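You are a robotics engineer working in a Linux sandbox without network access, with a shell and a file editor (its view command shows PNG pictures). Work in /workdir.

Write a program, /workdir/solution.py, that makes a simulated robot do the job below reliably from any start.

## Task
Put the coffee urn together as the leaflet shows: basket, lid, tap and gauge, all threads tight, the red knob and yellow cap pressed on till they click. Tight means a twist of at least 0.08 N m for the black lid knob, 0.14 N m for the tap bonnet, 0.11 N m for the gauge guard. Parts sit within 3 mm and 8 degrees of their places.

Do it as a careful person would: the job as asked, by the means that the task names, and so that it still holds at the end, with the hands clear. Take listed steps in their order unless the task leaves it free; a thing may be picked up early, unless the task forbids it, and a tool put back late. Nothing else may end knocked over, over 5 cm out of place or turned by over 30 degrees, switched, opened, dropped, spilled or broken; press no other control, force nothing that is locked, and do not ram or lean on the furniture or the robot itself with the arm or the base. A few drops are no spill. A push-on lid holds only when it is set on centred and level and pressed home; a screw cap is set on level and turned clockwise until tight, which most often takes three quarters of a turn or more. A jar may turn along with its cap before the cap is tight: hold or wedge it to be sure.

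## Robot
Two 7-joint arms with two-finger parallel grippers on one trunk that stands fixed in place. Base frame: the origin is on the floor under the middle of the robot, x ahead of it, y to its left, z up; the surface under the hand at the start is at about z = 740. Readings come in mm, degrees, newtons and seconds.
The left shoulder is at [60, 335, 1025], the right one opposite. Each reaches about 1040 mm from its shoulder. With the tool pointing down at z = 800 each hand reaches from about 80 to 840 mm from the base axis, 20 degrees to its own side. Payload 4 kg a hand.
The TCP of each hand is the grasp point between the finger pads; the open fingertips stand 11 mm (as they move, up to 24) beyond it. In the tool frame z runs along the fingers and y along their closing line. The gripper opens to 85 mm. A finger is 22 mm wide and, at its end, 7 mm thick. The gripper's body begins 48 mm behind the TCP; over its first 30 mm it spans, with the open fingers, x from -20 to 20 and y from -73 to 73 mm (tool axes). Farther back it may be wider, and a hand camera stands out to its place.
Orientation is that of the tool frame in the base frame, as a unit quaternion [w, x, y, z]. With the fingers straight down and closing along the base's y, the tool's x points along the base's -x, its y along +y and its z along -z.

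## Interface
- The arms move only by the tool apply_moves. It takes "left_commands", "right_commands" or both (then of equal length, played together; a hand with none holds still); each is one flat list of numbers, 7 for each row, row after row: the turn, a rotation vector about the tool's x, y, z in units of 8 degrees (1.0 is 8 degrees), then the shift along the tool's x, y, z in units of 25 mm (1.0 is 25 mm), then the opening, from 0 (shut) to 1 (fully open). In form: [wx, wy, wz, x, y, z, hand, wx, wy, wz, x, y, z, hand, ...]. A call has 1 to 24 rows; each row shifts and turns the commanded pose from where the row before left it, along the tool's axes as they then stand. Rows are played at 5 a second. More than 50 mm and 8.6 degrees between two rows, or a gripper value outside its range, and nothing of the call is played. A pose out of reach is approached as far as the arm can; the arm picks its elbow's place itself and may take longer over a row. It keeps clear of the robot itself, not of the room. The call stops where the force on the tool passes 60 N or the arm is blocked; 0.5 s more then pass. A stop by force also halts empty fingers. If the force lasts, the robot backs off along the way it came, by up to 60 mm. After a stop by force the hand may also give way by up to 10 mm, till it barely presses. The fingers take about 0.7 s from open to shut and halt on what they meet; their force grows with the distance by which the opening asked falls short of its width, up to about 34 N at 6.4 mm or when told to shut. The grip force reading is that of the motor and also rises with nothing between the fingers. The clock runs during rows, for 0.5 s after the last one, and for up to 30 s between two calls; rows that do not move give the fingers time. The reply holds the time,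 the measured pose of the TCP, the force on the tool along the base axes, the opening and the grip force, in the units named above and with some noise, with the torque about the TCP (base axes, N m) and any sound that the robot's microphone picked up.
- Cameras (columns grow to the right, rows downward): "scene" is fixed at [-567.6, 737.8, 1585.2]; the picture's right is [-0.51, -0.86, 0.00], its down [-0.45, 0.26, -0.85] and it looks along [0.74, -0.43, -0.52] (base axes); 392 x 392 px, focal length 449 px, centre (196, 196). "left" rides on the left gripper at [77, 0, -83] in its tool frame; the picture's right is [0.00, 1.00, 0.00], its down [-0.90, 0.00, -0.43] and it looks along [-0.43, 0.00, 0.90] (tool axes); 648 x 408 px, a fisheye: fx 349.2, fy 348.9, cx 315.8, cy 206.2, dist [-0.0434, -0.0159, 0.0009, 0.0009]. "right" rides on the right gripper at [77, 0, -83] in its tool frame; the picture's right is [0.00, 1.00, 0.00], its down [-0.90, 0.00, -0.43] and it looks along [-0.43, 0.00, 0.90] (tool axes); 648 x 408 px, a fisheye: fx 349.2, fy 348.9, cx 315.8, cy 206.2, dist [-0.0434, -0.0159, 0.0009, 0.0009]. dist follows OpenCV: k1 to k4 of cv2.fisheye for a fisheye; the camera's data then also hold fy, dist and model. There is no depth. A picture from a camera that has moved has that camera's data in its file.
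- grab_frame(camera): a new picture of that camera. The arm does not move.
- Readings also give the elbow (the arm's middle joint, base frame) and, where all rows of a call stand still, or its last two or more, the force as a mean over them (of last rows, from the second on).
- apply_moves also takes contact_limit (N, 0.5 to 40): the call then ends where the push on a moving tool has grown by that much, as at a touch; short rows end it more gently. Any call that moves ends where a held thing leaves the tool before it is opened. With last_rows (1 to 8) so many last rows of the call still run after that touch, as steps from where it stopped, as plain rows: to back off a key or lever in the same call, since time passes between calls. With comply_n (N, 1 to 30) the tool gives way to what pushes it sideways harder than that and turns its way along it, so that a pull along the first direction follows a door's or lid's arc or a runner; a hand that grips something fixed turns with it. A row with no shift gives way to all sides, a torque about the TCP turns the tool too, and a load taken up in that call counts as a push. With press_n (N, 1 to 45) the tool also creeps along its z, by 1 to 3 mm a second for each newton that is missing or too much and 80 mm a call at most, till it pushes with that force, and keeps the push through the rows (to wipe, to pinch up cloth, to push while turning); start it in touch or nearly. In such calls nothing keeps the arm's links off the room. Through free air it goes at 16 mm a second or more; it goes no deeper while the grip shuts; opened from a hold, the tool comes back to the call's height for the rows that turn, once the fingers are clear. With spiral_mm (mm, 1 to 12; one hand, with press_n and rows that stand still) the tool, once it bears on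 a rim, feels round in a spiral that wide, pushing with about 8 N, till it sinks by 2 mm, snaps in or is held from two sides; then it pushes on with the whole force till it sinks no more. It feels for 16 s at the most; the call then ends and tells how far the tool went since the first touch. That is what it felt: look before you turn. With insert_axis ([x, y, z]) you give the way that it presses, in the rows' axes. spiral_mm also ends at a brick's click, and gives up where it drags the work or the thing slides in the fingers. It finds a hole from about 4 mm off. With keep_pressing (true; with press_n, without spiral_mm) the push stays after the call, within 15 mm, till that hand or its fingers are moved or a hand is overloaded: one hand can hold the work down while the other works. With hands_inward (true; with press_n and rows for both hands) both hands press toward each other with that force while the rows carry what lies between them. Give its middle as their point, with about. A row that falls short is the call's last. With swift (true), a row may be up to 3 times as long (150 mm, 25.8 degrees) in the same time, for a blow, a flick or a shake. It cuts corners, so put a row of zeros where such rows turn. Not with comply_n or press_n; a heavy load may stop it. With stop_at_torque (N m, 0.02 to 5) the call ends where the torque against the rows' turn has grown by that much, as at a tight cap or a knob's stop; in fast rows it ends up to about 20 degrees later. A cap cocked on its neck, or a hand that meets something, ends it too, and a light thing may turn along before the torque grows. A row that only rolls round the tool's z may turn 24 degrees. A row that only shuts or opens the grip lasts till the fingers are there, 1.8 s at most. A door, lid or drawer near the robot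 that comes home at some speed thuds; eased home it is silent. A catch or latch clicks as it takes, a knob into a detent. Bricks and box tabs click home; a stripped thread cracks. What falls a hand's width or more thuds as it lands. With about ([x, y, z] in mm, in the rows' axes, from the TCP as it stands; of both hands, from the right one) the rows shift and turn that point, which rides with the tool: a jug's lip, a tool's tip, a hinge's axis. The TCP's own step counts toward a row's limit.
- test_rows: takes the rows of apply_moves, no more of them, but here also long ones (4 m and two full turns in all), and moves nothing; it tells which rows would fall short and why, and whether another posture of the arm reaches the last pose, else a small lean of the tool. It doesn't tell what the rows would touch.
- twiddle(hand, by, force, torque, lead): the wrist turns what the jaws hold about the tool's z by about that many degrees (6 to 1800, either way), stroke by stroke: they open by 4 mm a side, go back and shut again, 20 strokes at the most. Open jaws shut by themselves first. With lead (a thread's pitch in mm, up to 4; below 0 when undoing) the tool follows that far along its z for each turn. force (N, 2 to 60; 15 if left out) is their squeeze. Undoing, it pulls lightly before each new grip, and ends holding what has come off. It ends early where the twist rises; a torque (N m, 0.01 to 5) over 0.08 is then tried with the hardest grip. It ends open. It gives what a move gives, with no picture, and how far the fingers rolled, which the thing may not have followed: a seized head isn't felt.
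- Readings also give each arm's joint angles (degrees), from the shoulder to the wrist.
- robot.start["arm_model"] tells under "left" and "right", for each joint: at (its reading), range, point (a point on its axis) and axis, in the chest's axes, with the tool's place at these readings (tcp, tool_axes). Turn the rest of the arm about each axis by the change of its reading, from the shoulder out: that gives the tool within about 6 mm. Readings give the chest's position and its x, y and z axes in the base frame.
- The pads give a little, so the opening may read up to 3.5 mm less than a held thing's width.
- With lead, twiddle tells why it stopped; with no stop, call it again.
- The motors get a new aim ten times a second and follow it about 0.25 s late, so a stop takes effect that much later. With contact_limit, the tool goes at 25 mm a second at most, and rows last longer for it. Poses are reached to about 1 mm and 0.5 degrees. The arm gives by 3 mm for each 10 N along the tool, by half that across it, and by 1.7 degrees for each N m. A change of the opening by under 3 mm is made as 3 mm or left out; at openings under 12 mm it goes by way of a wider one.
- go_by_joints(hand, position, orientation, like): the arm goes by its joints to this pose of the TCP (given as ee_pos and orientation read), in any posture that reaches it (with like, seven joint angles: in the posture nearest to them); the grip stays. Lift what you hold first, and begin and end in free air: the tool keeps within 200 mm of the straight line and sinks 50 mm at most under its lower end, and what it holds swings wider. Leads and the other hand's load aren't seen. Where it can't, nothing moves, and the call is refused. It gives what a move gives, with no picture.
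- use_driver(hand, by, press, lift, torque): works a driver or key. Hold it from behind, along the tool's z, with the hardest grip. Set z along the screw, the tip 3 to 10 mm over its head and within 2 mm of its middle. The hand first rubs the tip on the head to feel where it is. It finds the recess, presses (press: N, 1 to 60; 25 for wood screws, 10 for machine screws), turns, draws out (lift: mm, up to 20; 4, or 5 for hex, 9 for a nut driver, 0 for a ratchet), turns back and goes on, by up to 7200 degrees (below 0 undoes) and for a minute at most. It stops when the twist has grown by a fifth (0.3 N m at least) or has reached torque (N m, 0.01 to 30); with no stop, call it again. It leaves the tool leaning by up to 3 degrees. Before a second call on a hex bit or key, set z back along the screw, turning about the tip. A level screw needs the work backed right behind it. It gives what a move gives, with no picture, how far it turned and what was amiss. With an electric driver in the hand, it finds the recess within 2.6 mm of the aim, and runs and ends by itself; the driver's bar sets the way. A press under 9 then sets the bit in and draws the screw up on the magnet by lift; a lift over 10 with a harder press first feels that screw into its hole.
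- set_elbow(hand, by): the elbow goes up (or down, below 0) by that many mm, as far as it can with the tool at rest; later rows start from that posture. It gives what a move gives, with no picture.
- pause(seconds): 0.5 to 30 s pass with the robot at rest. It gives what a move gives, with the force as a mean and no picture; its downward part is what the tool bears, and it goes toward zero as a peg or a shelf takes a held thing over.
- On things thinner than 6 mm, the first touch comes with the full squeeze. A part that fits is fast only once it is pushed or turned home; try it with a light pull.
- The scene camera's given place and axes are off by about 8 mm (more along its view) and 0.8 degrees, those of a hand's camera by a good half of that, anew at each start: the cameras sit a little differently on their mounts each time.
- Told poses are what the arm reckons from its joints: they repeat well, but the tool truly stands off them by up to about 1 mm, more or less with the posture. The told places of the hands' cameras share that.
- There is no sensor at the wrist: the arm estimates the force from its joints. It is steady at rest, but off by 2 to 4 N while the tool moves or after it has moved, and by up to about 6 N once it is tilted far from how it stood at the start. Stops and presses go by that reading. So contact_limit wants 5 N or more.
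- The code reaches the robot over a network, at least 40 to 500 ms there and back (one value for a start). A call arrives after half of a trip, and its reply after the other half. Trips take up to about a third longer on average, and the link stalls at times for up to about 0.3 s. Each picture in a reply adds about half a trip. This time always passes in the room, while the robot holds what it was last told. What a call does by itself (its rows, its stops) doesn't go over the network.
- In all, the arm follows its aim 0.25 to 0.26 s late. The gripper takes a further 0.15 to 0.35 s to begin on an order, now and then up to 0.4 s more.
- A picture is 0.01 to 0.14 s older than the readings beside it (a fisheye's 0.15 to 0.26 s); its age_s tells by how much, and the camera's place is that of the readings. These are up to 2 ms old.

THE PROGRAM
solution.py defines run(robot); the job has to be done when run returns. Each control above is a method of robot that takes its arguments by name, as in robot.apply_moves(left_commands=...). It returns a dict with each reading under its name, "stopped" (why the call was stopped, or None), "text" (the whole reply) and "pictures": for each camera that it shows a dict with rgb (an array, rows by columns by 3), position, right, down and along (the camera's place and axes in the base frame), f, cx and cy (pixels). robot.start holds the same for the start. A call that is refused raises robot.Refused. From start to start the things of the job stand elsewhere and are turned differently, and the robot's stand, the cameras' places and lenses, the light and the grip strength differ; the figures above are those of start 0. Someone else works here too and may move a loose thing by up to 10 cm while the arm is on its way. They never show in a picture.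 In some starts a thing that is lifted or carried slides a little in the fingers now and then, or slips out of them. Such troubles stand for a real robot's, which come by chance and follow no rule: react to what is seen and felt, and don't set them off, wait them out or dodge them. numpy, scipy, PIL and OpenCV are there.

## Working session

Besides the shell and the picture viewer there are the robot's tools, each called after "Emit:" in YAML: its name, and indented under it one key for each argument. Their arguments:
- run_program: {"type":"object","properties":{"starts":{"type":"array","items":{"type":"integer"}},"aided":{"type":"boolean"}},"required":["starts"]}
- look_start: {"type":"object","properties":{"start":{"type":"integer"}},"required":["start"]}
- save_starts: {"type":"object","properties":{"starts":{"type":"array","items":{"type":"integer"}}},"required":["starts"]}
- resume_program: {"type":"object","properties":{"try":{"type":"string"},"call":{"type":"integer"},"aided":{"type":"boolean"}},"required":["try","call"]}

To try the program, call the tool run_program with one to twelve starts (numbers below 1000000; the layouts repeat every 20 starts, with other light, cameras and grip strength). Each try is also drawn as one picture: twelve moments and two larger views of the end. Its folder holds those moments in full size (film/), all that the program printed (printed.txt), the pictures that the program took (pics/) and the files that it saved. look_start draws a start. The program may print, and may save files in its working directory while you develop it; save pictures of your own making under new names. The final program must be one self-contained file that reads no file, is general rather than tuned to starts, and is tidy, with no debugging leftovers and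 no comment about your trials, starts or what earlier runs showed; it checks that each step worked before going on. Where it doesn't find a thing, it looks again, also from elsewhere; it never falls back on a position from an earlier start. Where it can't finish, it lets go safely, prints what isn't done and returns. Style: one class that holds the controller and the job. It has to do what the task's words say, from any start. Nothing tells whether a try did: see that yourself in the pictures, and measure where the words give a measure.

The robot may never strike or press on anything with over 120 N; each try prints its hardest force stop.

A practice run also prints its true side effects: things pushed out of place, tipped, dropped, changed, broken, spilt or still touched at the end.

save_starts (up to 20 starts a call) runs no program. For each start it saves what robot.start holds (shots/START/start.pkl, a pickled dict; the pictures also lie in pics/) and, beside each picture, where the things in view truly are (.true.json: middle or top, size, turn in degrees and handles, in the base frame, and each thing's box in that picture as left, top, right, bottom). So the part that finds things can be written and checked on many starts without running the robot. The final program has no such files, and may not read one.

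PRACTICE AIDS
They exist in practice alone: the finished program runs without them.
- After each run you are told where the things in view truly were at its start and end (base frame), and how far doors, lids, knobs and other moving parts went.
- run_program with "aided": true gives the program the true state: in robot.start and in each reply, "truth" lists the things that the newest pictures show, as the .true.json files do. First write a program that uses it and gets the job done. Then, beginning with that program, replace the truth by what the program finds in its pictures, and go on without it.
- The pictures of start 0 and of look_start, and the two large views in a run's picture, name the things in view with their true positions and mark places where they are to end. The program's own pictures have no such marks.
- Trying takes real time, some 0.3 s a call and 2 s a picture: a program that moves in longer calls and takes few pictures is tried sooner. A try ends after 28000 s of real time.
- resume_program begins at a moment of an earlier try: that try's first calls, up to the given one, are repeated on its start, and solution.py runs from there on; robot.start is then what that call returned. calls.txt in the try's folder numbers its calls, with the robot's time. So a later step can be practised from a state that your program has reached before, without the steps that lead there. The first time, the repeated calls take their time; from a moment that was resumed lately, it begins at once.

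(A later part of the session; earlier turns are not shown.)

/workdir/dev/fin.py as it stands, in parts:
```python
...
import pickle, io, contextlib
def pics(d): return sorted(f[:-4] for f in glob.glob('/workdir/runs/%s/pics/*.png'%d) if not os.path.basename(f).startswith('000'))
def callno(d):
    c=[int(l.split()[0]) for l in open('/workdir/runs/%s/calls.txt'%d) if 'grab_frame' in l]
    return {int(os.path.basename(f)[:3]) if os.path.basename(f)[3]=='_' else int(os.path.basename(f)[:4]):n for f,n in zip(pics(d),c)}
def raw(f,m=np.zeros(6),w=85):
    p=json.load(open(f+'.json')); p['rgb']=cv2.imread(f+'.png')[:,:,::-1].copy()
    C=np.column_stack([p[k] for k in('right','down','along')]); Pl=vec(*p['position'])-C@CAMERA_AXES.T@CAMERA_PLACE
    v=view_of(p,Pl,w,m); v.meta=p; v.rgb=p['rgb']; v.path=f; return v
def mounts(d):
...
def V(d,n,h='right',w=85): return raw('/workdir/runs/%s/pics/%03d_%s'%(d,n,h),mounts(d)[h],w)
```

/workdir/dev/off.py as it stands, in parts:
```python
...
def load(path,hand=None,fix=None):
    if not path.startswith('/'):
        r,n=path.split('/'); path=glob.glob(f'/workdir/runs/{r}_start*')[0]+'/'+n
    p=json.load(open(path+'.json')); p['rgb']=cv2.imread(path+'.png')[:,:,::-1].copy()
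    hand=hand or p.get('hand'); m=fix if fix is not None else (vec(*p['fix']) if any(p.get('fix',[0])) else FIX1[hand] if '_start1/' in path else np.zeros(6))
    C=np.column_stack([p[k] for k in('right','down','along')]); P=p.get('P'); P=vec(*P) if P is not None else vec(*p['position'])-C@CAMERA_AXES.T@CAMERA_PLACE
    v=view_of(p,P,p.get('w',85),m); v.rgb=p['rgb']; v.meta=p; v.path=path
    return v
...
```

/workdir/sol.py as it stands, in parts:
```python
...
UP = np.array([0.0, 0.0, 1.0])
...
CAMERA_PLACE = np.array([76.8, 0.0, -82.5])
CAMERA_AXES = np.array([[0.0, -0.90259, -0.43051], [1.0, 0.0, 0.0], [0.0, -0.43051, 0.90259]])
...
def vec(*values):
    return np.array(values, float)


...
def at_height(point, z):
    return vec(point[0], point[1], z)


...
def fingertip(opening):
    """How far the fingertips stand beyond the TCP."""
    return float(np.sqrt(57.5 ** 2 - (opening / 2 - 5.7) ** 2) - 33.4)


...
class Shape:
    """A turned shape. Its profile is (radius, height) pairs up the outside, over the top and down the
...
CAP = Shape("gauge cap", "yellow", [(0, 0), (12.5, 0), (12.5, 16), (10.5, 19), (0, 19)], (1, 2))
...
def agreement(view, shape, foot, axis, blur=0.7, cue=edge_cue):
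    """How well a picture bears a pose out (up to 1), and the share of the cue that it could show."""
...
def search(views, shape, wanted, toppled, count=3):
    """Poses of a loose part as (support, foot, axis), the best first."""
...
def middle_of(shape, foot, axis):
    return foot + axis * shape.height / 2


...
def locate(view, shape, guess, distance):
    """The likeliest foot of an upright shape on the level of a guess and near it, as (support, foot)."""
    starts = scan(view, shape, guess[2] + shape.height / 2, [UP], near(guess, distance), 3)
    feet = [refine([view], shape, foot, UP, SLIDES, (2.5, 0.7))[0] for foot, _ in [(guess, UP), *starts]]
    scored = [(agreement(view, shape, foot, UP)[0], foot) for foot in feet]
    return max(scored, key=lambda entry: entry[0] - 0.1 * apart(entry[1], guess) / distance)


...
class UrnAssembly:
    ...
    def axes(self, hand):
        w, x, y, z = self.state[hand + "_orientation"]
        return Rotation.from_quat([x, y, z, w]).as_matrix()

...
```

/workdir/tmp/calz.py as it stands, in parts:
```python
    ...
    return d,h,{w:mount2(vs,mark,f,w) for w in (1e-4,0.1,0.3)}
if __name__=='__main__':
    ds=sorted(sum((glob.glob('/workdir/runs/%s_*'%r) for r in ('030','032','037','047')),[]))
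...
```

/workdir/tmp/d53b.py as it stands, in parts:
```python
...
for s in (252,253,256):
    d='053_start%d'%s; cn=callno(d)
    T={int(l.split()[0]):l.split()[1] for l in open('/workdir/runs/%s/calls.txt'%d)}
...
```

View /workdir/tmp/m261.png

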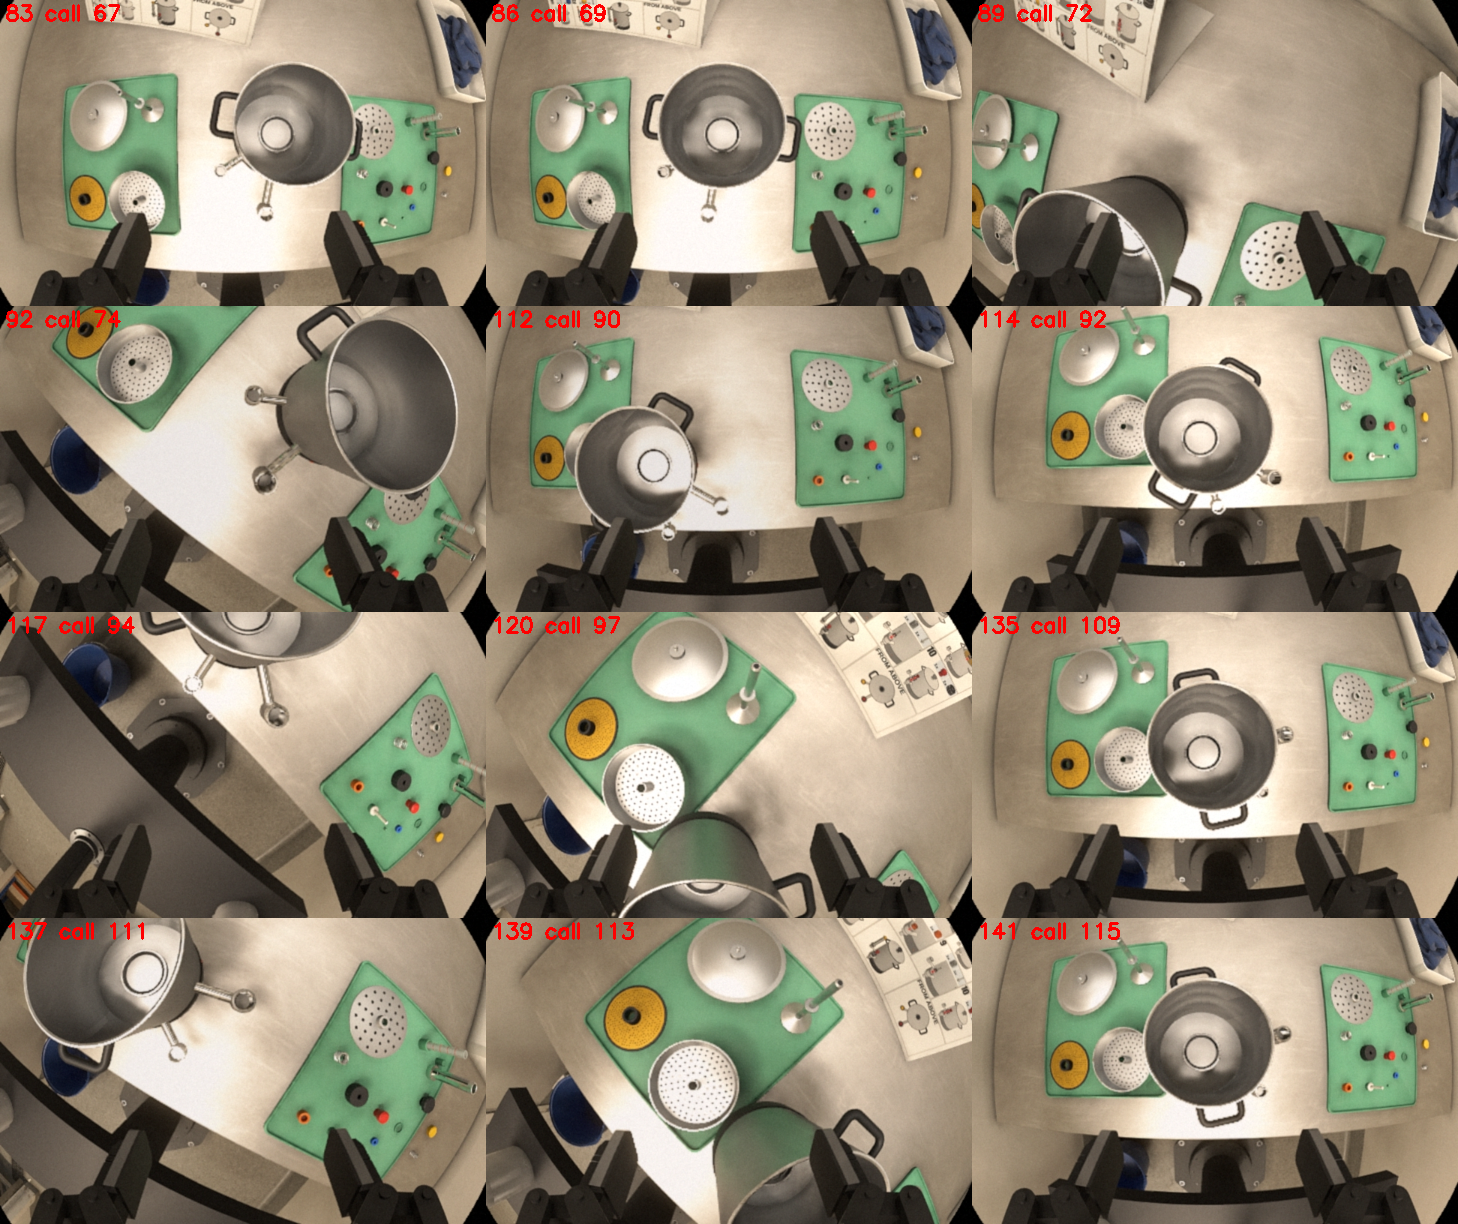

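```bash
cd /workdir; cat > tmp/d53c.py <<'EOF'
from fin import *
def mont(s,lo,hi,out,crop=None,cols=4,maxn=12):
    d='053_start%d'%s; cn=callno(d); T={int(l.split()[0]):l.split()[1] for l in open('/workdir/runs/%s/calls.txt'%d)}; ims=[]
    for f in pics(d):
        n=int(os.path.basename(f).split('_')[0]); c=cn[n]
        if (c in lo if hi is None else lo<=c<=hi):
            p=json.load(open(f+'.json')); C=np.column_stack([p[k] for k in('right','down','along')]); Pl=vec(*p['position'])-C@CAMERA_AXES.T@CAMERA_PLACE
            print(s,n,c,T[c],Pl.round(1))
            im=cv2.imread(f+'.png')[:,120:528]
            ims.append(cv2.putText(im.copy(),'%d c%d'%(n,c),(5,20),0,.7,(0,0,255),2))
    ims=ims[:maxn]; ims+=[ims[0]*0]*(-len(ims)%cols)
    cv2.imwrite('/workdir/tmp/'+out,np.vstack([np.hstack(ims[i:i+cols]) for i in range(0,len(ims),cols)]))
if __name__=='__main__':
    mont(253,495,580,'m253.png',maxn=16); mont(256,[553,554,555,556,557,558,559,566,580,587,600,633,644,646,648,650,652,660,722,724],None,'m256.png')
    d='053_start252'; cn=callno(d)
    for f in pics(d):
        n=int(os.path.basename(f).split('_')[0]); c=cn[n]
        if 884<c<1100:
            p=json.load(open(f+'.json')); C=np.column_stack([p[k] for k in('right','down','along')]); Pl=vec(*p['position'])-C@CAMERA_AXES.T@CAMERA_PLACE
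            print(n,c,Pl.round().astype(int).tolist(),end='; ')
EOF
PYTHONPATH=dev:$PYTHONPATH python3 tmp/d53c.py
```

```text
253 548 497 825.1 [617.6 -69.3 933.4]
253 551 500 830.0 [ 374.1 -424.6  912.2]
253 553 502 831.5 [ 319.1 -508.   913. ]
253 555 504 835.8 [ 352.4 -527.   812.7]
253 563 512 848.2 [ 528.4 -121.1  912.7]
253 575 524 864.9 [ 498.4 -133.2  984.7]
253 578 526 867.0 [ 563.6 -277.7  917.8]
253 580 528 868.5 [ 554.8 -377.5  917.5]
253 582 530 870.9 [ 590.  -379.1  908.6]
253 589 537 881.5 [ 530.1 -118.5 1003. ]
253 596 544 890.0 [ 529.6 -118.8 1000.1]
253 598 546 893.3 [ 467.3 -486.6  928.1]
253 600 548 894.8 [ 479.3 -386.7  928.7]
253 602 550 902.7 [ 506.6 -424.5  817.3]
253 611 558 915.8 [ 600.3 -346.1 1044.6]
253 618 565 936.7 [ 655.7 -257.   919.9]
253 620 567 938.2 [ 626.7 -160.9  920.4]
253 622 569 943.0 [ 660.5 -150.2  923.1]
253 630 577 954.9 [ 526.7 -107.2 1138.3]
253 632 579 956.9 [ 505.4 -113.8 1163.3]
256 609 554 997.5 [ 525.7 -115.7  911.6]
256 622 566 1015.4 [ 496.  -128.   984.4]
256 636 580 1037.4 [ 525.2 -112.7 1002.4]
256 643 587 1046.6 [ 525.8 -113.6  997.2]
256 657 600 1070.0 [ 522.3 -101.8 1138.6]
256 690 633 1117.7 [ 600.8 -295.6 1044. ]
256 702 644 1139.7 [ 612.5 -272.5  922. ]
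256 704 646 1141.4 [ 605.9 -372.9  921.9]
256 706 648 1146.1 [ 673.1 -345.6  920.1]
256 708 650 1147.9 [ 654.7 -443.5  919.8]
256 710 652 1155.3 [ 699.  -480.3  817.1]
256 718 660 1169.2 [ 600.4 -296.  1044.3]
256 782 722 1297.1 [ 522.5 -103.5 1139.2]
256 784 724 1299.0 [ 524.6 -110.  1165. ]
607 904 [416, -460, 906]; 609 915 [453, -469, 813]; 619 917 [517, -112, 912]; 635 919 [520, -114, 912]; 658 926 [487, -125, 984]; 660 942 [555, -231, 917]; 662 962 [556, -331, 917]; 665 973 [591, -331, 908]; 672 975 [520, -110, 1003]; 679 977 [519, -109, 997]; 681 985 [493, -482, 928]; 683 1001 [504, -383, 928]; 685 1022 [536, -391, 817]; 692 1034 [600, -296, 1045]; 701 1036 [676, -256, 919]; 703 1038 [647, -161, 919]; 705 1045 [691, -183, 813]; 712 1061 [600, -296, 1044]; 720 1081 [652, -273, 920]; 722 1092 [646, -373, 921]; 724 1094 [681, -374, 924]; 732 1096 [516, -101, 1138]; 
```

View /workdir/tmp/m253.png

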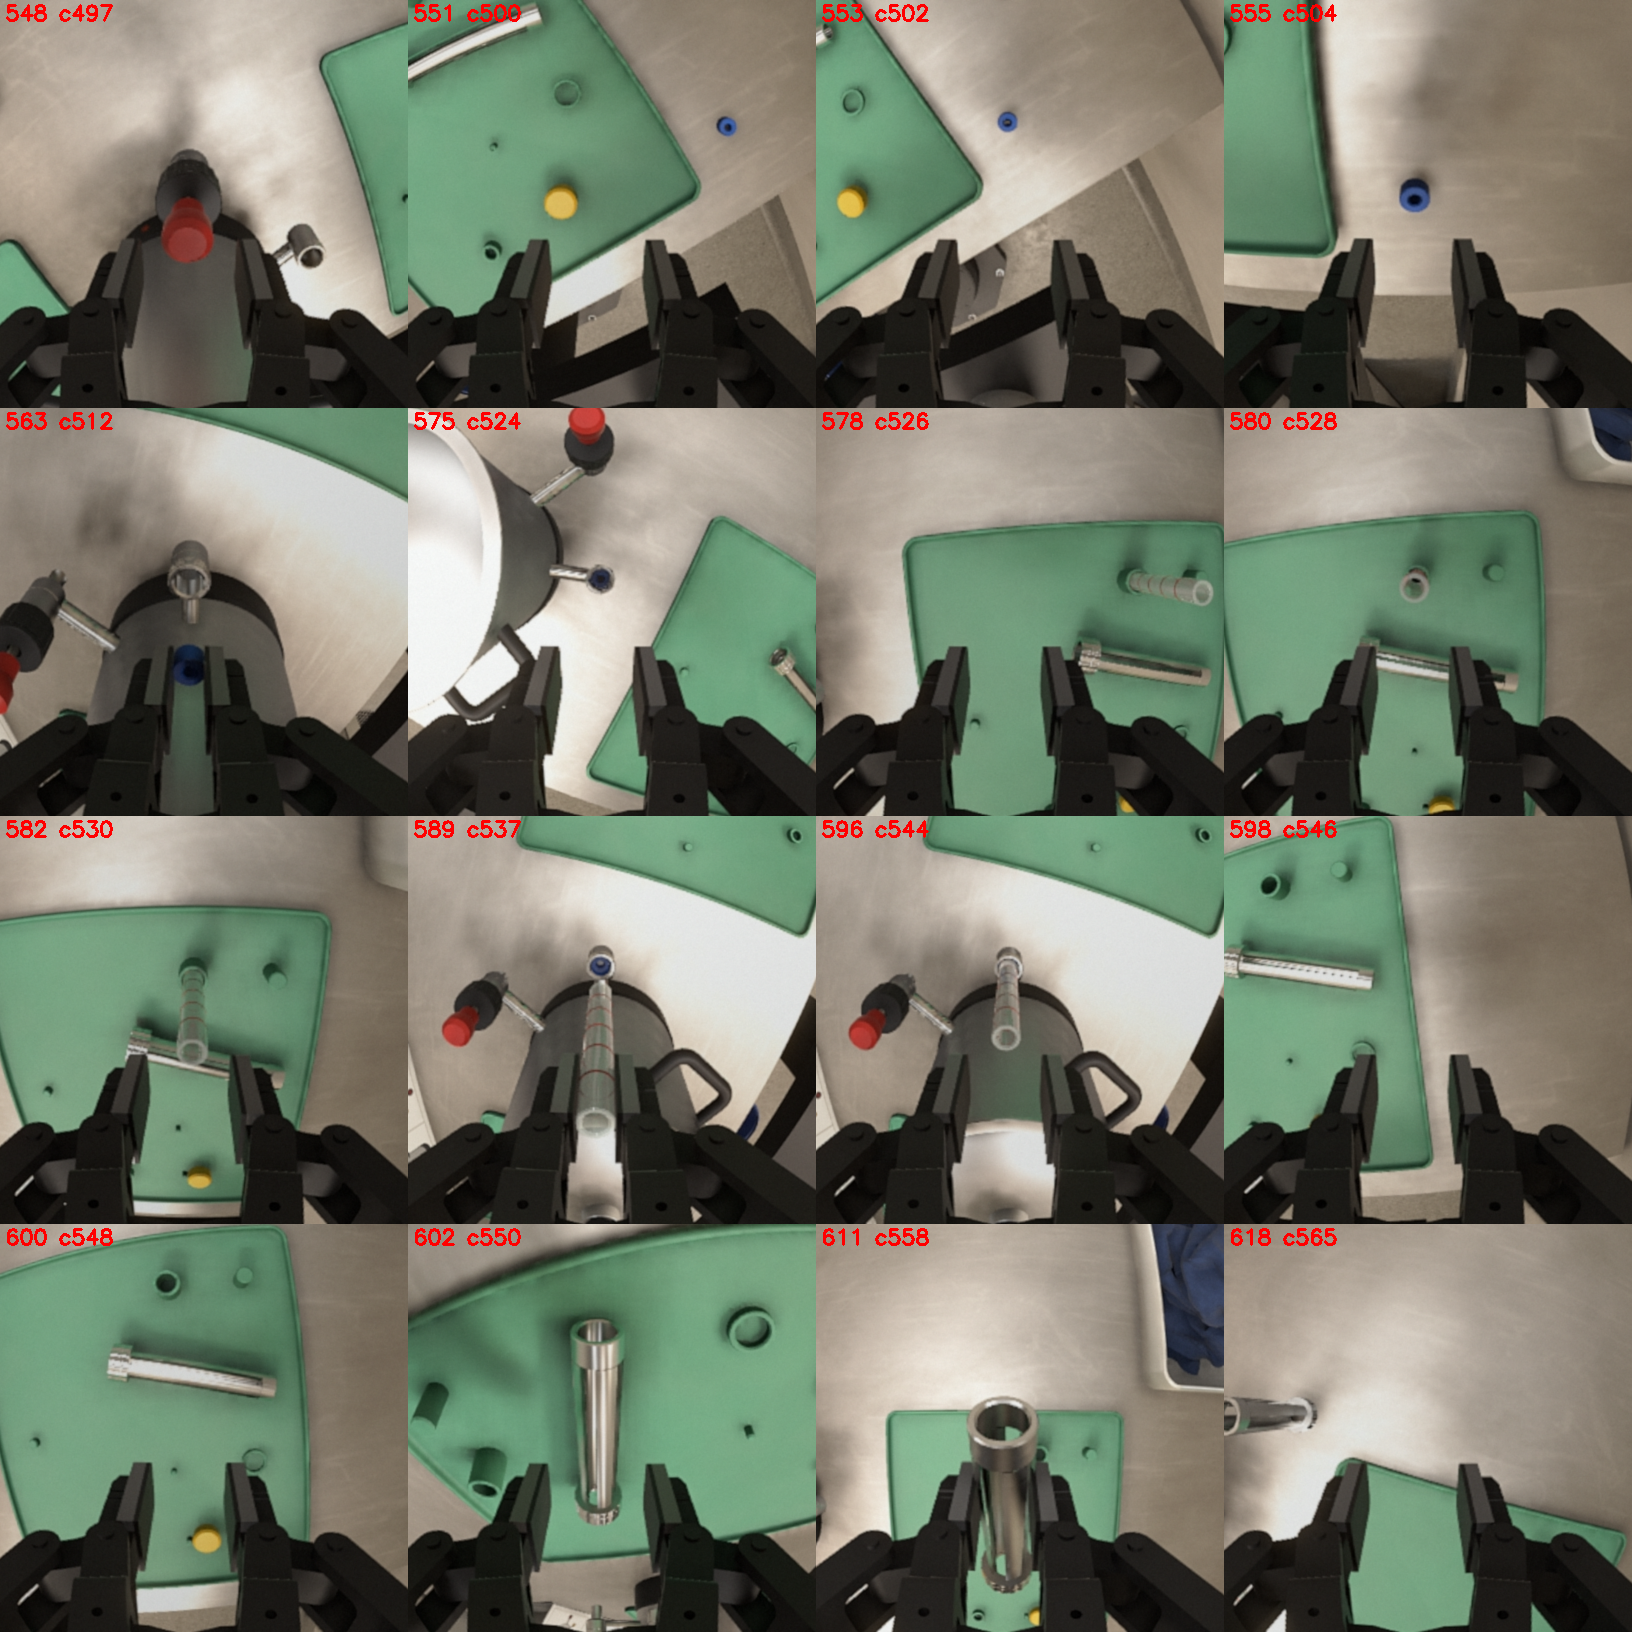

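View /workdir/tmp/m256.png

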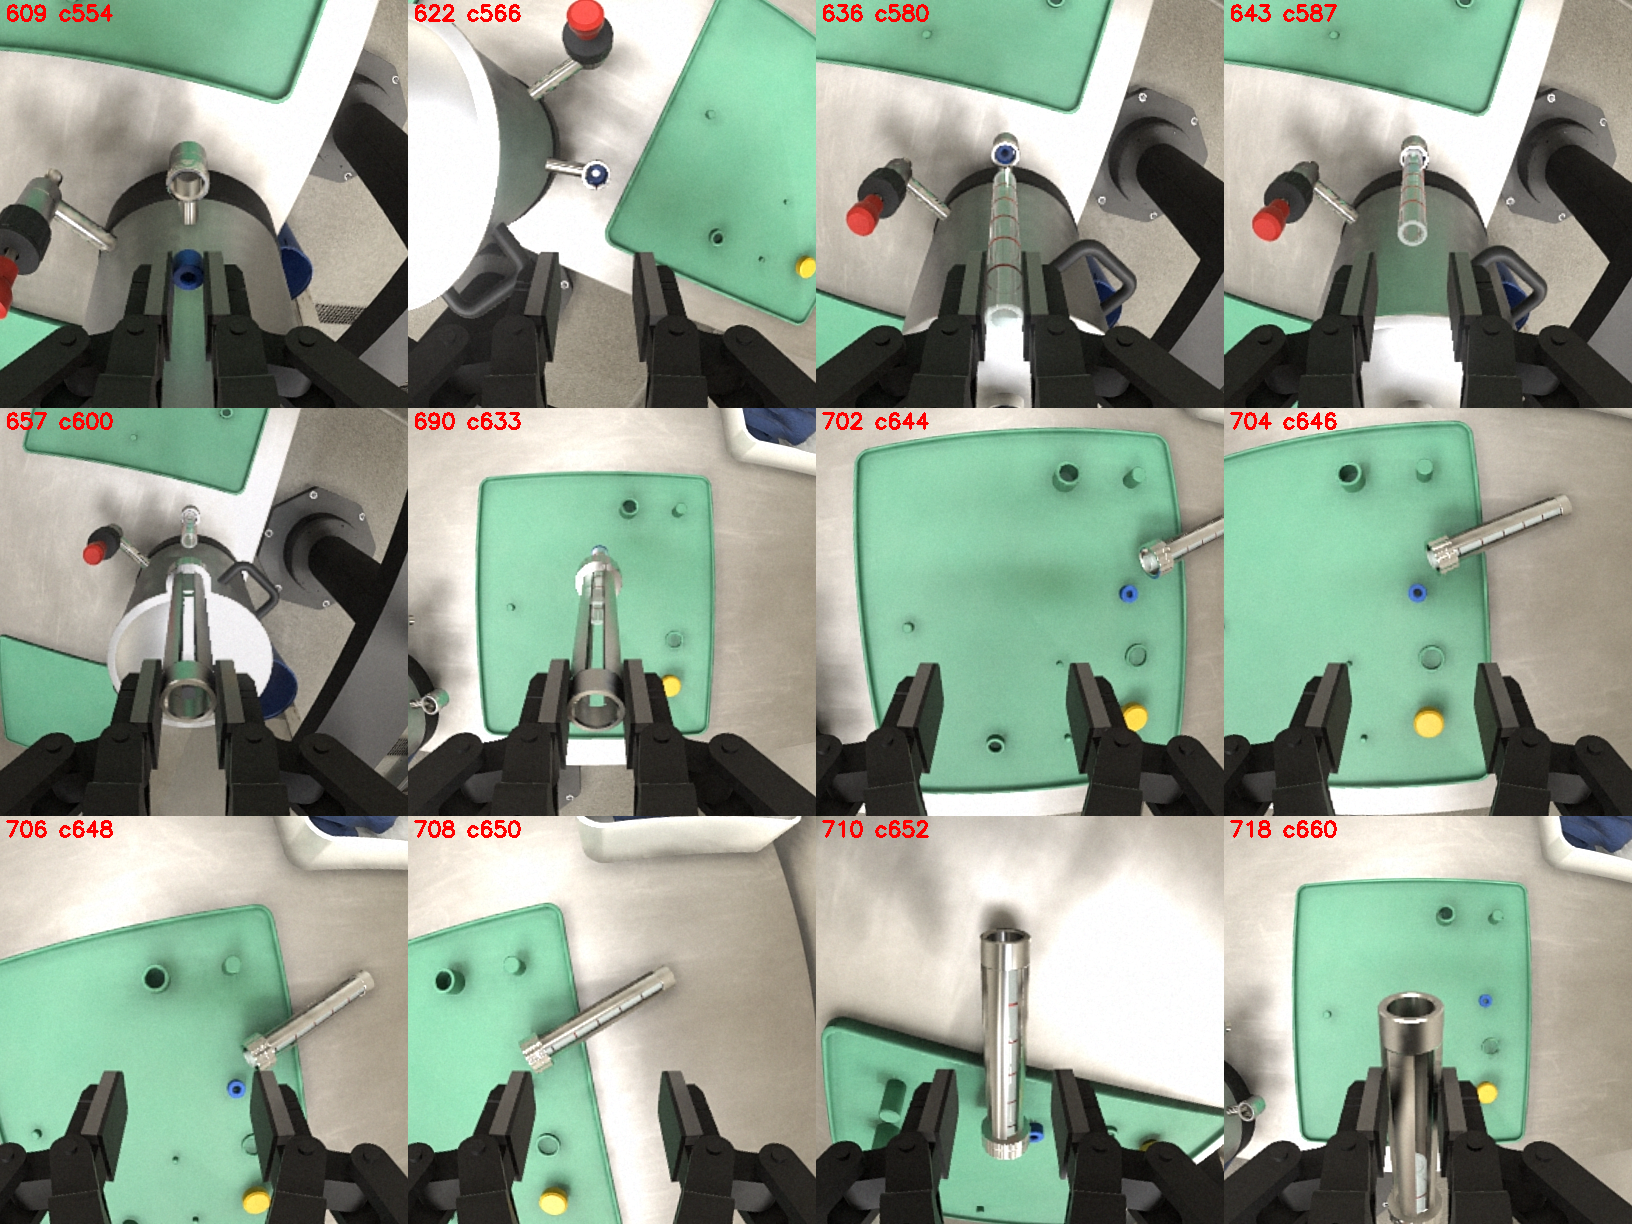

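```bash
cd /workdir; echo 256; awk '$1>=598 && $1<=635 {printf "%s:%.1f ", $1, $2-p} {p=$2}' runs/053_start256/calls.txt; echo; echo 253; awk '$1>=550 && $1<=566 {printf "%s:%.1f ", $1, $2-p} {p=$2}' runs/053_start253/calls.txt; echo; echo 252; awk '$1>=1096 && $1<=1200 {printf "%s:%.1f%s ", $1, $2-p, ($4=="grab_frame"?"G":"")} {p=$2}' runs/053_start252/calls.txt; echo; tail -3 runs/053_start252/calls.txt; ls runs/053_start252/pics | grep png | sort -n | tail -70 | tr '\n' ' '
cat > tmp/d53d.py <<'EOF'
from fin import *
d='053_start252'
fs=sorted((f[:-4] for f in glob.glob('/workdir/runs/%s/pics/*.png'%d)),key=lambda f:int(os.path.basename(f).split('_')[0])); ims=[]
for f in fs:
    n=int(os.path.basename(f).split('_')[0])
    if 732<=n<960:
        p=json.load(open(f+'.json')); C=np.column_stack([p[k] for k in('right','down','along')]); Pl=vec(*p['position'])-C@CAMERA_AXES.T@CAMERA_PLACE
        print(n,Pl.round(1)); ims.append(cv2.putText(cv2.imread(f+'.png')[:,120:528].copy(),'%d'%n,(5,20),0,.7,(0,0,255),2))
ims=ims[:16]; ims+=[ims[0]*0]*(-len(ims)%4)
cv2.imwrite('/workdir/tmp/m252.png',np.vstack([np.hstack(ims[i:i+4]) for i in range(0,len(ims),4)]))
R=lambda s,n:cv2.imread('/workdir/runs/053_start%d/pics/%03d_right.png'%(s,n))
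Z=lambda s,n,x,y:cv2.resize(R(s,n)[y:y+204,x:x+324],None,fx=2,fy=2,interpolation=cv2.INTER_CUBIC)
cv2.imwrite('/workdir/tmp/mx.png',np.vstack([np.hstack([R(253,611),R(253,618)]),np.hstack([R(253,620),R(253,630)]),np.hstack([Z(256,657,150,80),Z(256,690,150,120)])]))
EOF
PYTHONPATH=dev:$PYTHONPATH python3 tmp/d53d.py
```

```text
256
598:1.5 599:4.7 600:0.1 601:1.5 602:1.2 603:4.7 604:1.1 605:1.4 606:1.1 607:1.2 608:1.0 609:1.4 610:1.1 611:1.3 612:1.1 613:1.4 614:1.1 615:1.2 616:1.1 617:1.5 618:1.1 619:1.3 620:1.1 621:1.4 622:1.1 623:1.5 624:1.2 625:1.5 626:1.1 627:1.4 628:1.0 629:1.4 630:2.4 631:4.6 632:1.1 633:0.1 634:7.5 635:1.5 
253
550:0.1 551:0.9 552:2.3 553:1.6 554:0.7 555:1.2 556:5.4 557:1.0 558:0.0 559:8.5 560:4.7 561:1.4 562:0.8 563:1.3 564:4.1 565:0.1 566:1.4 
252
1096:0.0G 1097:0.9 1098:2.1 1099:1.6 1100:0.8 1101:1.2 1102:4.0 1103:1.0 1104:0.1G 1105:0.9 1106:1.2 1107:1.5 1108:1.0 1109:1.4 1110:1.0 1111:1.3 1112:1.0 1113:1.4 1114:1.0 1115:1.3 1116:1.0 1117:1.4 1118:1.2 1119:1.4 1120:0.0G 1121:1.1 1122:1.2 1123:1.5 1124:0.9 1125:1.4 1126:1.0 1127:1.4 1128:1.0 1129:1.3 1130:1.0 1131:1.4 1132:0.9 1133:1.5 1134:0.9 1135:1.5 1136:0.9 1137:1.4 1138:1.9 1139:3.6 1140:1.0 1141:0.1G 1142:7.4 1143:3.3 1144:1.4 1145:0.8 1146:1.5 1147:1.6 1148:0.8 1149:1.4 1150:1.1 1151:4.6 1152:0.1G 1153:1.6 1154:0.1G 1155:4.0 1156:0.1G 1157:1.0 1158:2.2 1159:1.5 1160:0.8 1161:1.2 1162:4.0 1163:1.0 1164:0.1G 1165:0.9 1166:1.1 1167:1.6 1168:0.9 1169:1.3 1170:1.0 1171:1.4 1172:1.0 1173:1.3 1174:1.0 1175:1.3 1176:1.0 1177:1.3 1178:1.2 1179:1.4 1180:0.1G 1181:0.9 1182:1.1 1183:1.6 1184:1.0 1185:1.3 1186:1.0 1187:1.3 1188:1.0 1189:1.4 1190:1.0 1191:1.3 1192:1.0 1193:1.4 1194:1.0 1195:1.3 1196:1.1 1197:1.5 1198:1.3 1199:3.6 1200:0.1G 
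1387 2187.7 s apply_moves
1388 2191.7 s apply_moves
1389 2192.6 s apply_moves
777_right.png 779_right.png 781_right.png 789_right.png 798_right.png 800_right.png 802_right.png 809_right.png 826_right.png 846_right.png 858_right.png 860_right.png 862_right.png 870_right.png 886_right.png 906_right.png 917_right.png 919_right.png 922_right.png 929_right.png 945_right.png 965_right.png 977_right.png 979_right.png 981_right.png 988_right.png 1004_right.png 1024_right.png 1036_right.png 1038_right.png 1040_right.png 1048_right.png 1064_right.png 1085_right.png 1098_right.png 1100_right.png 1102_right.png 1109_right.png 1125_right.png 1145_right.png 1156_right.png 1158_right.png 1160_right.png 1169_right.png 1185_right.png 1206_right.png 1217_right.png 1219_right.png 1221_right.png 1230_right.png 1246_right.png 1266_right.png 1278_right.png 1280_right.png 1282_right.png 1289_right.png 1306_right.png 1326_right.png 1338_right.png 1340_right.png 1342_right.png 1349_right.png 1365_right.png 1386_right.png 1397_right.png 1399_right.png 1401_right.png 1408_right.png 1424_right.png 1445_right.png 732 [ 516.2 -100.6 1138.1]
774 [ 517.5 -109.9 1019.9]
777 [ 325.2 -350.9  917. ]
779 [ 282.  -441.4  917.5]
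781 [ 315.5 -456.7  822.4]
789 [ 599.4 -296.5 1044.3]
798 [ 585.5 -328.8  897.1]
800 [ 565.5 -230.1  897.7]
802 [ 622.4 -194.   819.8]
809 [ 518.1 -110.9 1038.5]
826 [ 518.  -110.4 1037.2]
846 [ 600.  -296.3 1044.2]
858 [ 647.2 -249.1  894.5]
860 [ 644.5 -349.3  893.9]
862 [ 680.1 -347.8  815. ]
870 [ 517.8 -110.4 1036.7]
886 [ 518.1 -110.7 1037.7]
906 [ 599.9 -295.8 1044.5]
917 [ 590.6 -306.3  897.2]
919 [ 564.9 -209.7  897.1]
922 [ 600.4 -198.1  819.7]
929 [ 518.2 -109.4 1037.4]
945 [ 518.6 -110.5 1037.4]
```

View /workdir/tmp/m252.png

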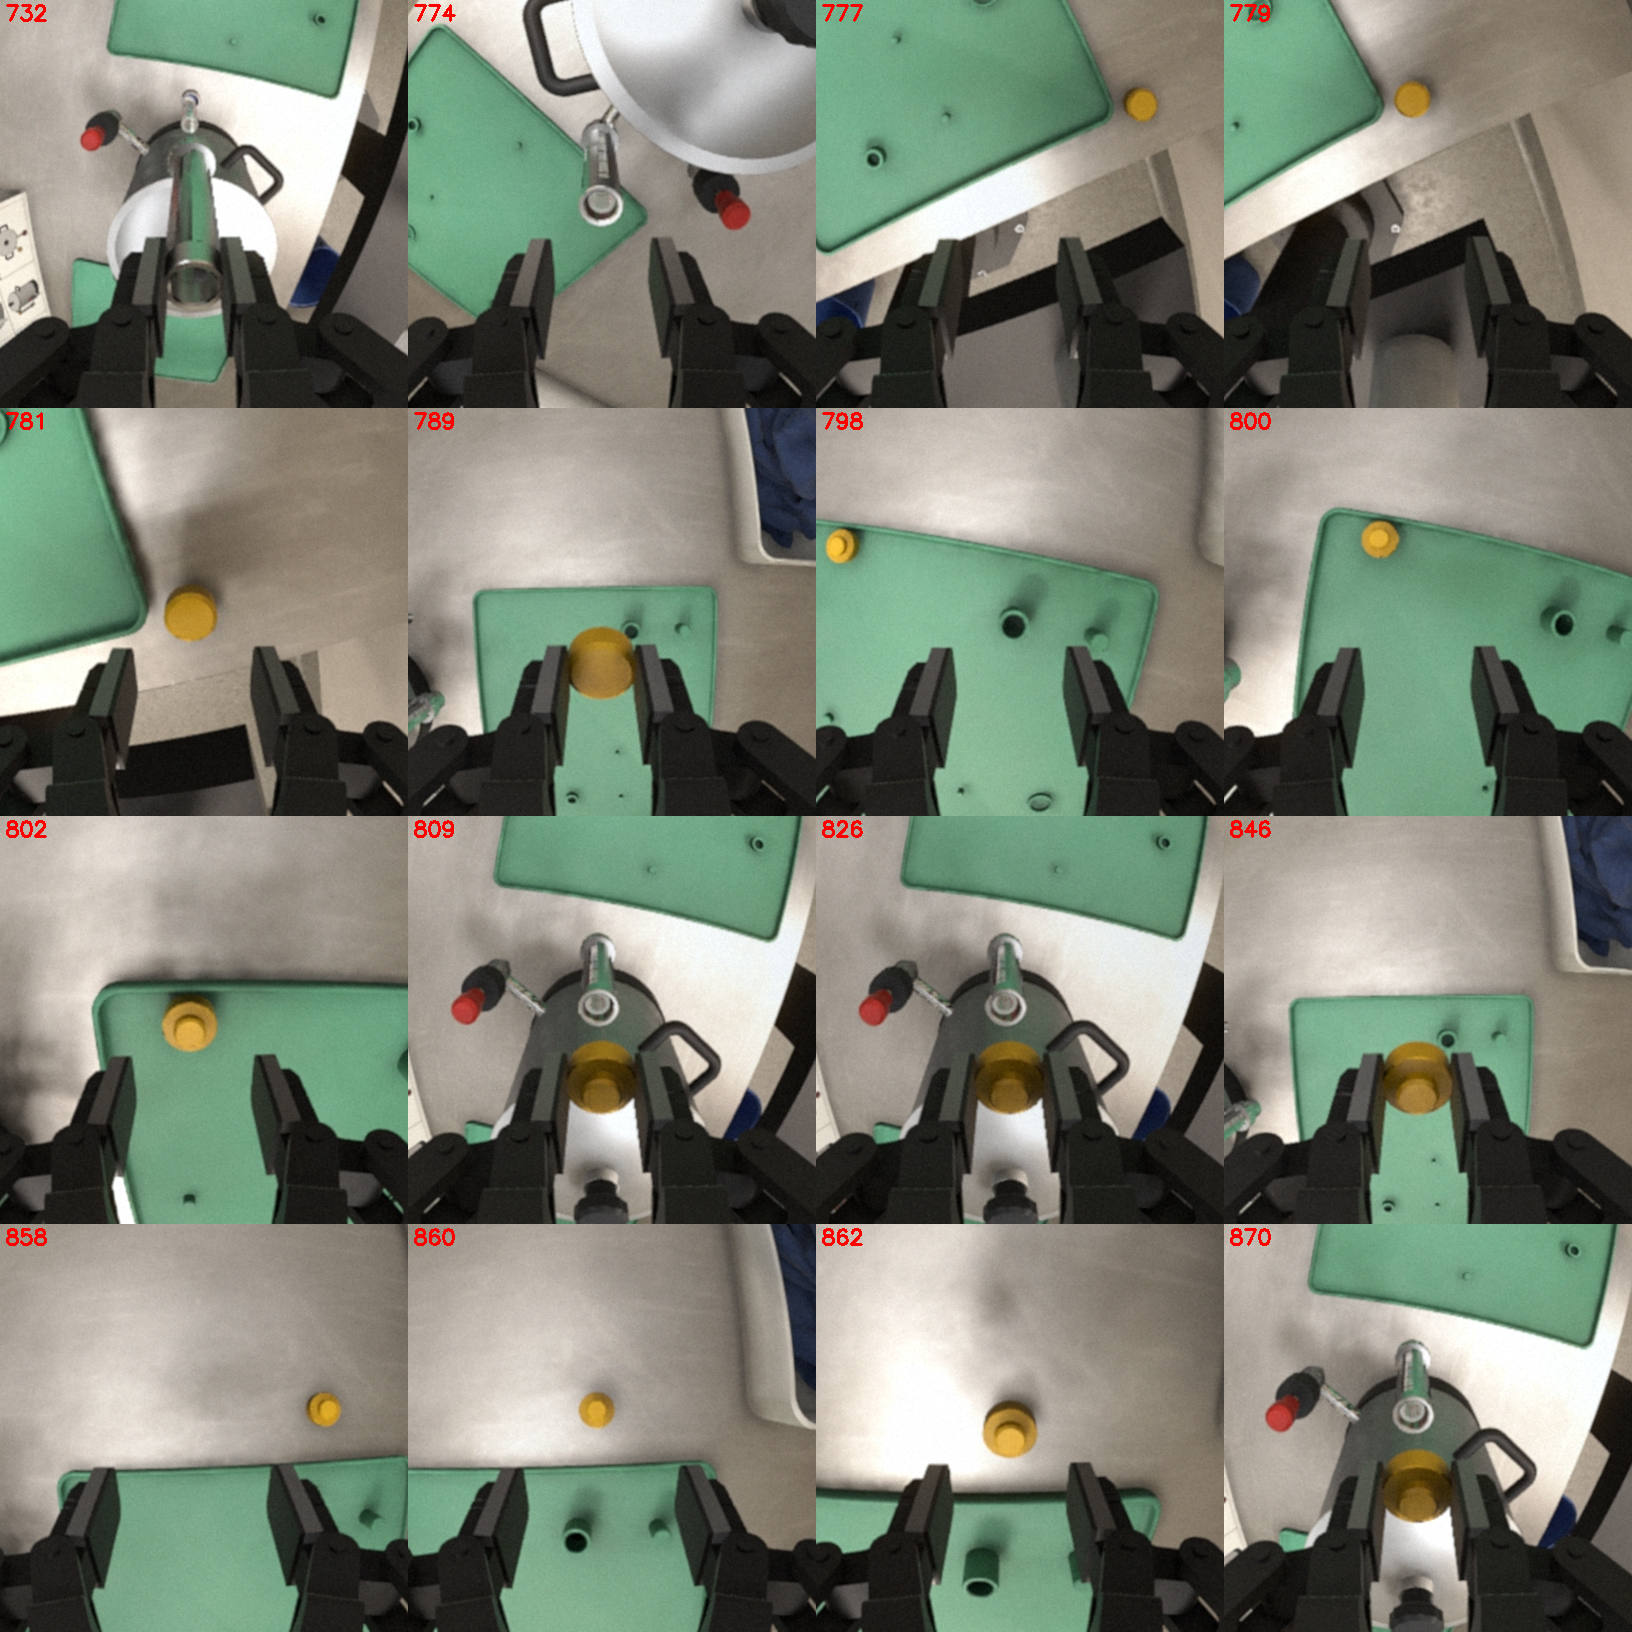

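View /workdir/tmp/mx.png

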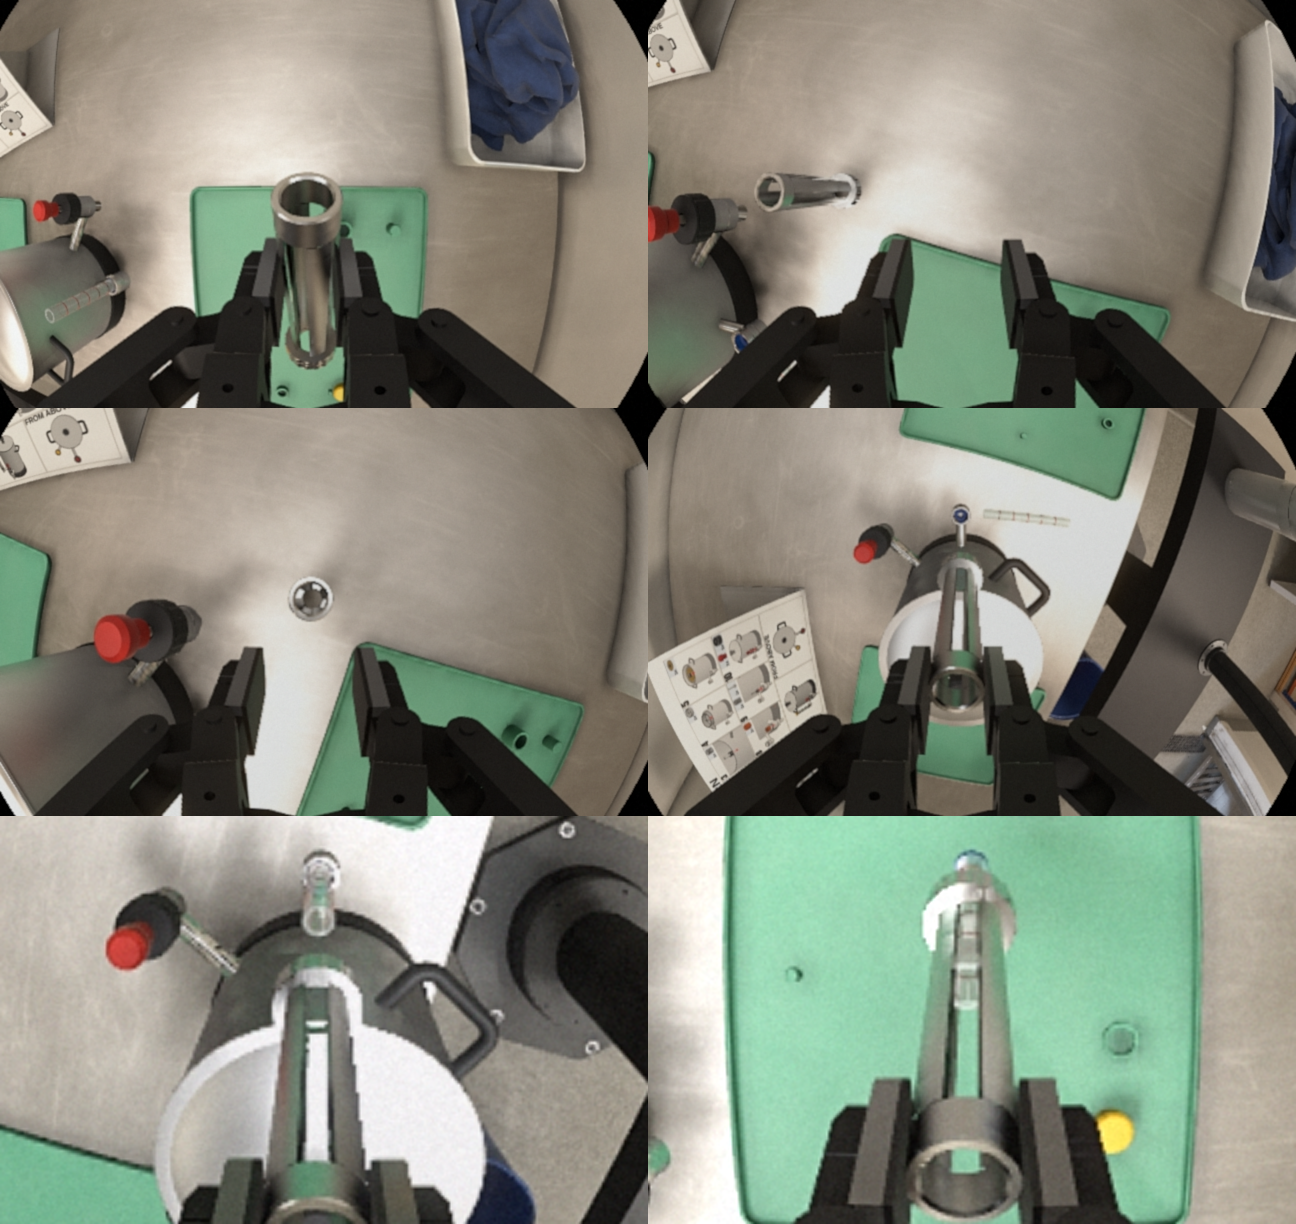

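```bash
cd /workdir; for s in 250 251 252 253 254 255 256 257 258 259 260 261; do echo $s $(stat -c %y runs/053_start$s/solution.py runs/053_start$s/calls.txt runs/053_start$s/film.png | cut -c12-19) $(ls -tr --time-style=+%T -l runs/053_start$s/pics | awk 'NR==2{a=$6} END{print a,$6}'); done; stat -c %y runs/052_start213/film.png
cat > tmp/cap.py <<'EOF'
from fin import *
import sol
def srt(d): return sorted((f[:-4] for f in glob.glob('/workdir/runs/%s/pics/*right.png'%d)),key=lambda f:int(os.path.basename(f).split('_')[0]))
P=lambda r,h:Shape("gauge cap","yellow",[(0,0),(r,0),(r,h),(12.5,h),(12.5,16),(10.5,19),(0,19)],(3,4))
PL=lambda r,h:Shape("plug","yellow",[(0,0),(r,0),(r,h),(0,h)],(1,2))
d='053_start252'
for n,w in ((798,40),(800,40),(802,41),(858,40),(860,40),(862,41),(917,40),(919,40),(922,41),(777,40),(779,40),(781,41)):
    v=V(d,n,w=w); f=search([v],CAP,lambda p:p[...,0]>0,True,3)[0]; mid=middle_of(CAP,*f[1:])
    sc=[max((round(agreement(v,PL(r,h),at_height(mid+vec(x,y,0),mid[2]+9.5-h),UP)[0],2),x,y) for x in np.arange(-2,2.1,.5) for y in np.arange(-2,2.1,.5)) for r,h in ((5,7),(5.5,7),(6,7),(6.5,7),(7,7))]
    print(n,'%.2f'%f[0],mid,f[2],[s[0] for s in sc],sc[2][1:])
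for s in (250,254,257,260):
    d='053_start%d'%s; fs=srt(d)[-5:]; m=mounts(d)['right']; out=[]
    for f,w in zip(fs,(35,35,41,25,39)):
        v=raw(f,m,w)
        if f is fs[3]:
            o=[max(agreement(v,sh,v.place+v.axes@vec(x,0,fingertip(25)+7+dz),UP,1.2)[0] for x in (-1,0,1) for dz in (-1,0,1)) for sh in (CAP,P(6,5),P(6,7))]
        elif f is fs[4]: o=[locate(v,sh,at_height(v.place,946),12)[0] for sh in (CAP,P(6,5),P(6,7))]
        else:
            o=[search([v],sh,lambda p:p[...,0]>0,False,2)[0] for sh in (CAP,P(6,5),P(6,7))]; mid=middle_of(CAP,*o[0][1:])
            o=[x[0] for x in o]+[max(agreement(v,PL(6,7),at_height(mid+vec(x,y,0),mid[2]+2.5),UP)[0] for x in np.arange(-2,2.1,.5) for y in np.arange(-2,2.1,.5))]
        out.append(np.round(o,2).tolist())
    print(s,out)
EOF
time PYTHONPATH=dev:$PYTHONPATH timeout 150 python3 tmp/cap.py
```

```text
250 02:12:30 00:00:00 00:00:00 00:00:00 00:00:00
251 02:13:09 00:00:00 00:00:00 00:00:00 00:00:00
252 02:13:09 00:00:00 00:00:00 00:00:00 00:00:00
253 02:12:31 00:00:00 00:00:00 00:00:00 00:00:00
254 02:12:30 00:00:00 00:00:00 00:00:00 00:00:00
255 02:13:47 00:00:00 00:00:00 00:00:00 00:00:00
256 02:13:48 00:00:00 00:00:00 00:00:00 00:00:00
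257 02:13:09 00:00:00 00:00:00 00:00:00 00:00:00
258 02:12:30 00:00:00 00:00:00 00:00:00 00:00:00
259 02:13:48 00:00:00 00:00:00 00:00:00 00:00:00
260 02:13:10 00:00:00 00:00:00 00:00:00 00:00:00
261 02:13:48 00:00:00 00:00:00 00:00:00 00:00:00
1970-01-01 00:00:00.000000000 +0000
798 0.46 [ 622.41 -193.33  754.5 ] [0. 0. 1.] [0.41, 0.44, 0.42, 0.49, 0.5] (np.float64(-0.5), np.float64(2.0))
800 0.59 [ 621.94 -193.05  754.5 ] [0. 0. 1.] [0.62, 0.73, 0.72, 0.65, 0.56] (np.float64(0.5), np.float64(0.5))
802 0.43 [ 623.25 -192.37  754.5 ] [0. 0. 1.] [0.43, 0.58, 0.6, 0.66, 0.68] (np.float64(-0.5), np.float64(0.0))
858 0.62 [ 679.84 -347.82  749.5 ] [0. 0. 1.] [0.42, 0.49, 0.55, 0.6, 0.61] (np.float64(-0.5), np.float64(-1.5))
860 0.72 [ 679.27 -347.99  749.5 ] [0. 0. 1.] [0.54, 0.57, 0.55, 0.54, 0.49] (np.float64(0.0), np.float64(0.0))
862 0.41 [ 681.67 -348.02  749.5 ] [0. 0. 1.] [0.4, 0.54, 0.54, 0.64, 0.63] (np.float64(-2.0), np.float64(0.0))
917 0.52 [ 600.16 -198.45  754.5 ] [0. 0. 1.] [0.48, 0.51, 0.52, 0.57, 0.59] (np.float64(-1.0), np.float64(2.0))
919 0.74 [ 599.56 -198.54  754.5 ] [0. 0. 1.] [0.49, 0.56, 0.64, 0.67, 0.62] (np.float64(-0.5), np.float64(-0.5))
922 0.41 [ 601.12 -197.57  754.5 ] [0. 0. 1.] [0.42, 0.56, 0.53, 0.65, 0.61] (np.float64(-2.0), np.float64(0.0))
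777 0.63 [ 313.59 -456.66  749.5 ] [0. 0. 1.] [0.05, 0.08, 0.15, 0.23, 0.3] (np.float64(2.0), np.float64(-2.0))
779 0.71 [ 315.16 -455.12  749.5 ] [0. 0. 1.] [0.01, 0.02, 0.05, 0.09, 0.14] (np.float64(2.0), np.float64(2.0))
781 0.54 [ 314.05 -454.73  749.5 ] [0. 0. 1.] [0.02, 0.02, 0.01, 0.05, 0.14] (np.float64(2.0), np.float64(2.0))
250 [[0.81, 0.83, 0.83, 0.11], [0.86, 0.85, 0.85, 0.06], [0.59, 0.72, 0.73, -0.01], [0.14, 0.37, 0.34], [0.67, 0.89, 0.89]]
254 [[0.53, 0.6, 0.6, 0.14], [0.78, 0.76, 0.76, 0.04], [0.57, 0.64, 0.61, 0.09], [0.18, 0.44, 0.4], [0.59, 0.9, 0.9]]
257 [[0.57, 0.62, 0.63, 0.14], [0.87, 0.85, 0.85, 0.04], [0.64, 0.77, 0.74, 0.08], [0.19, 0.44, 0.4], [0.66, 0.9, 0.9]]
260 [[0.46, 0.49, 0.5, 0.08], [0.87, 0.87, 0.87, 0.04], [0.66, 0.74, 0.72, 0.11], [0.16, 0.35, 0.33], [0.68, 0.91, 0.92]]
real	0m33.983s
user	0m33.828s
sys	0m0.234s
```

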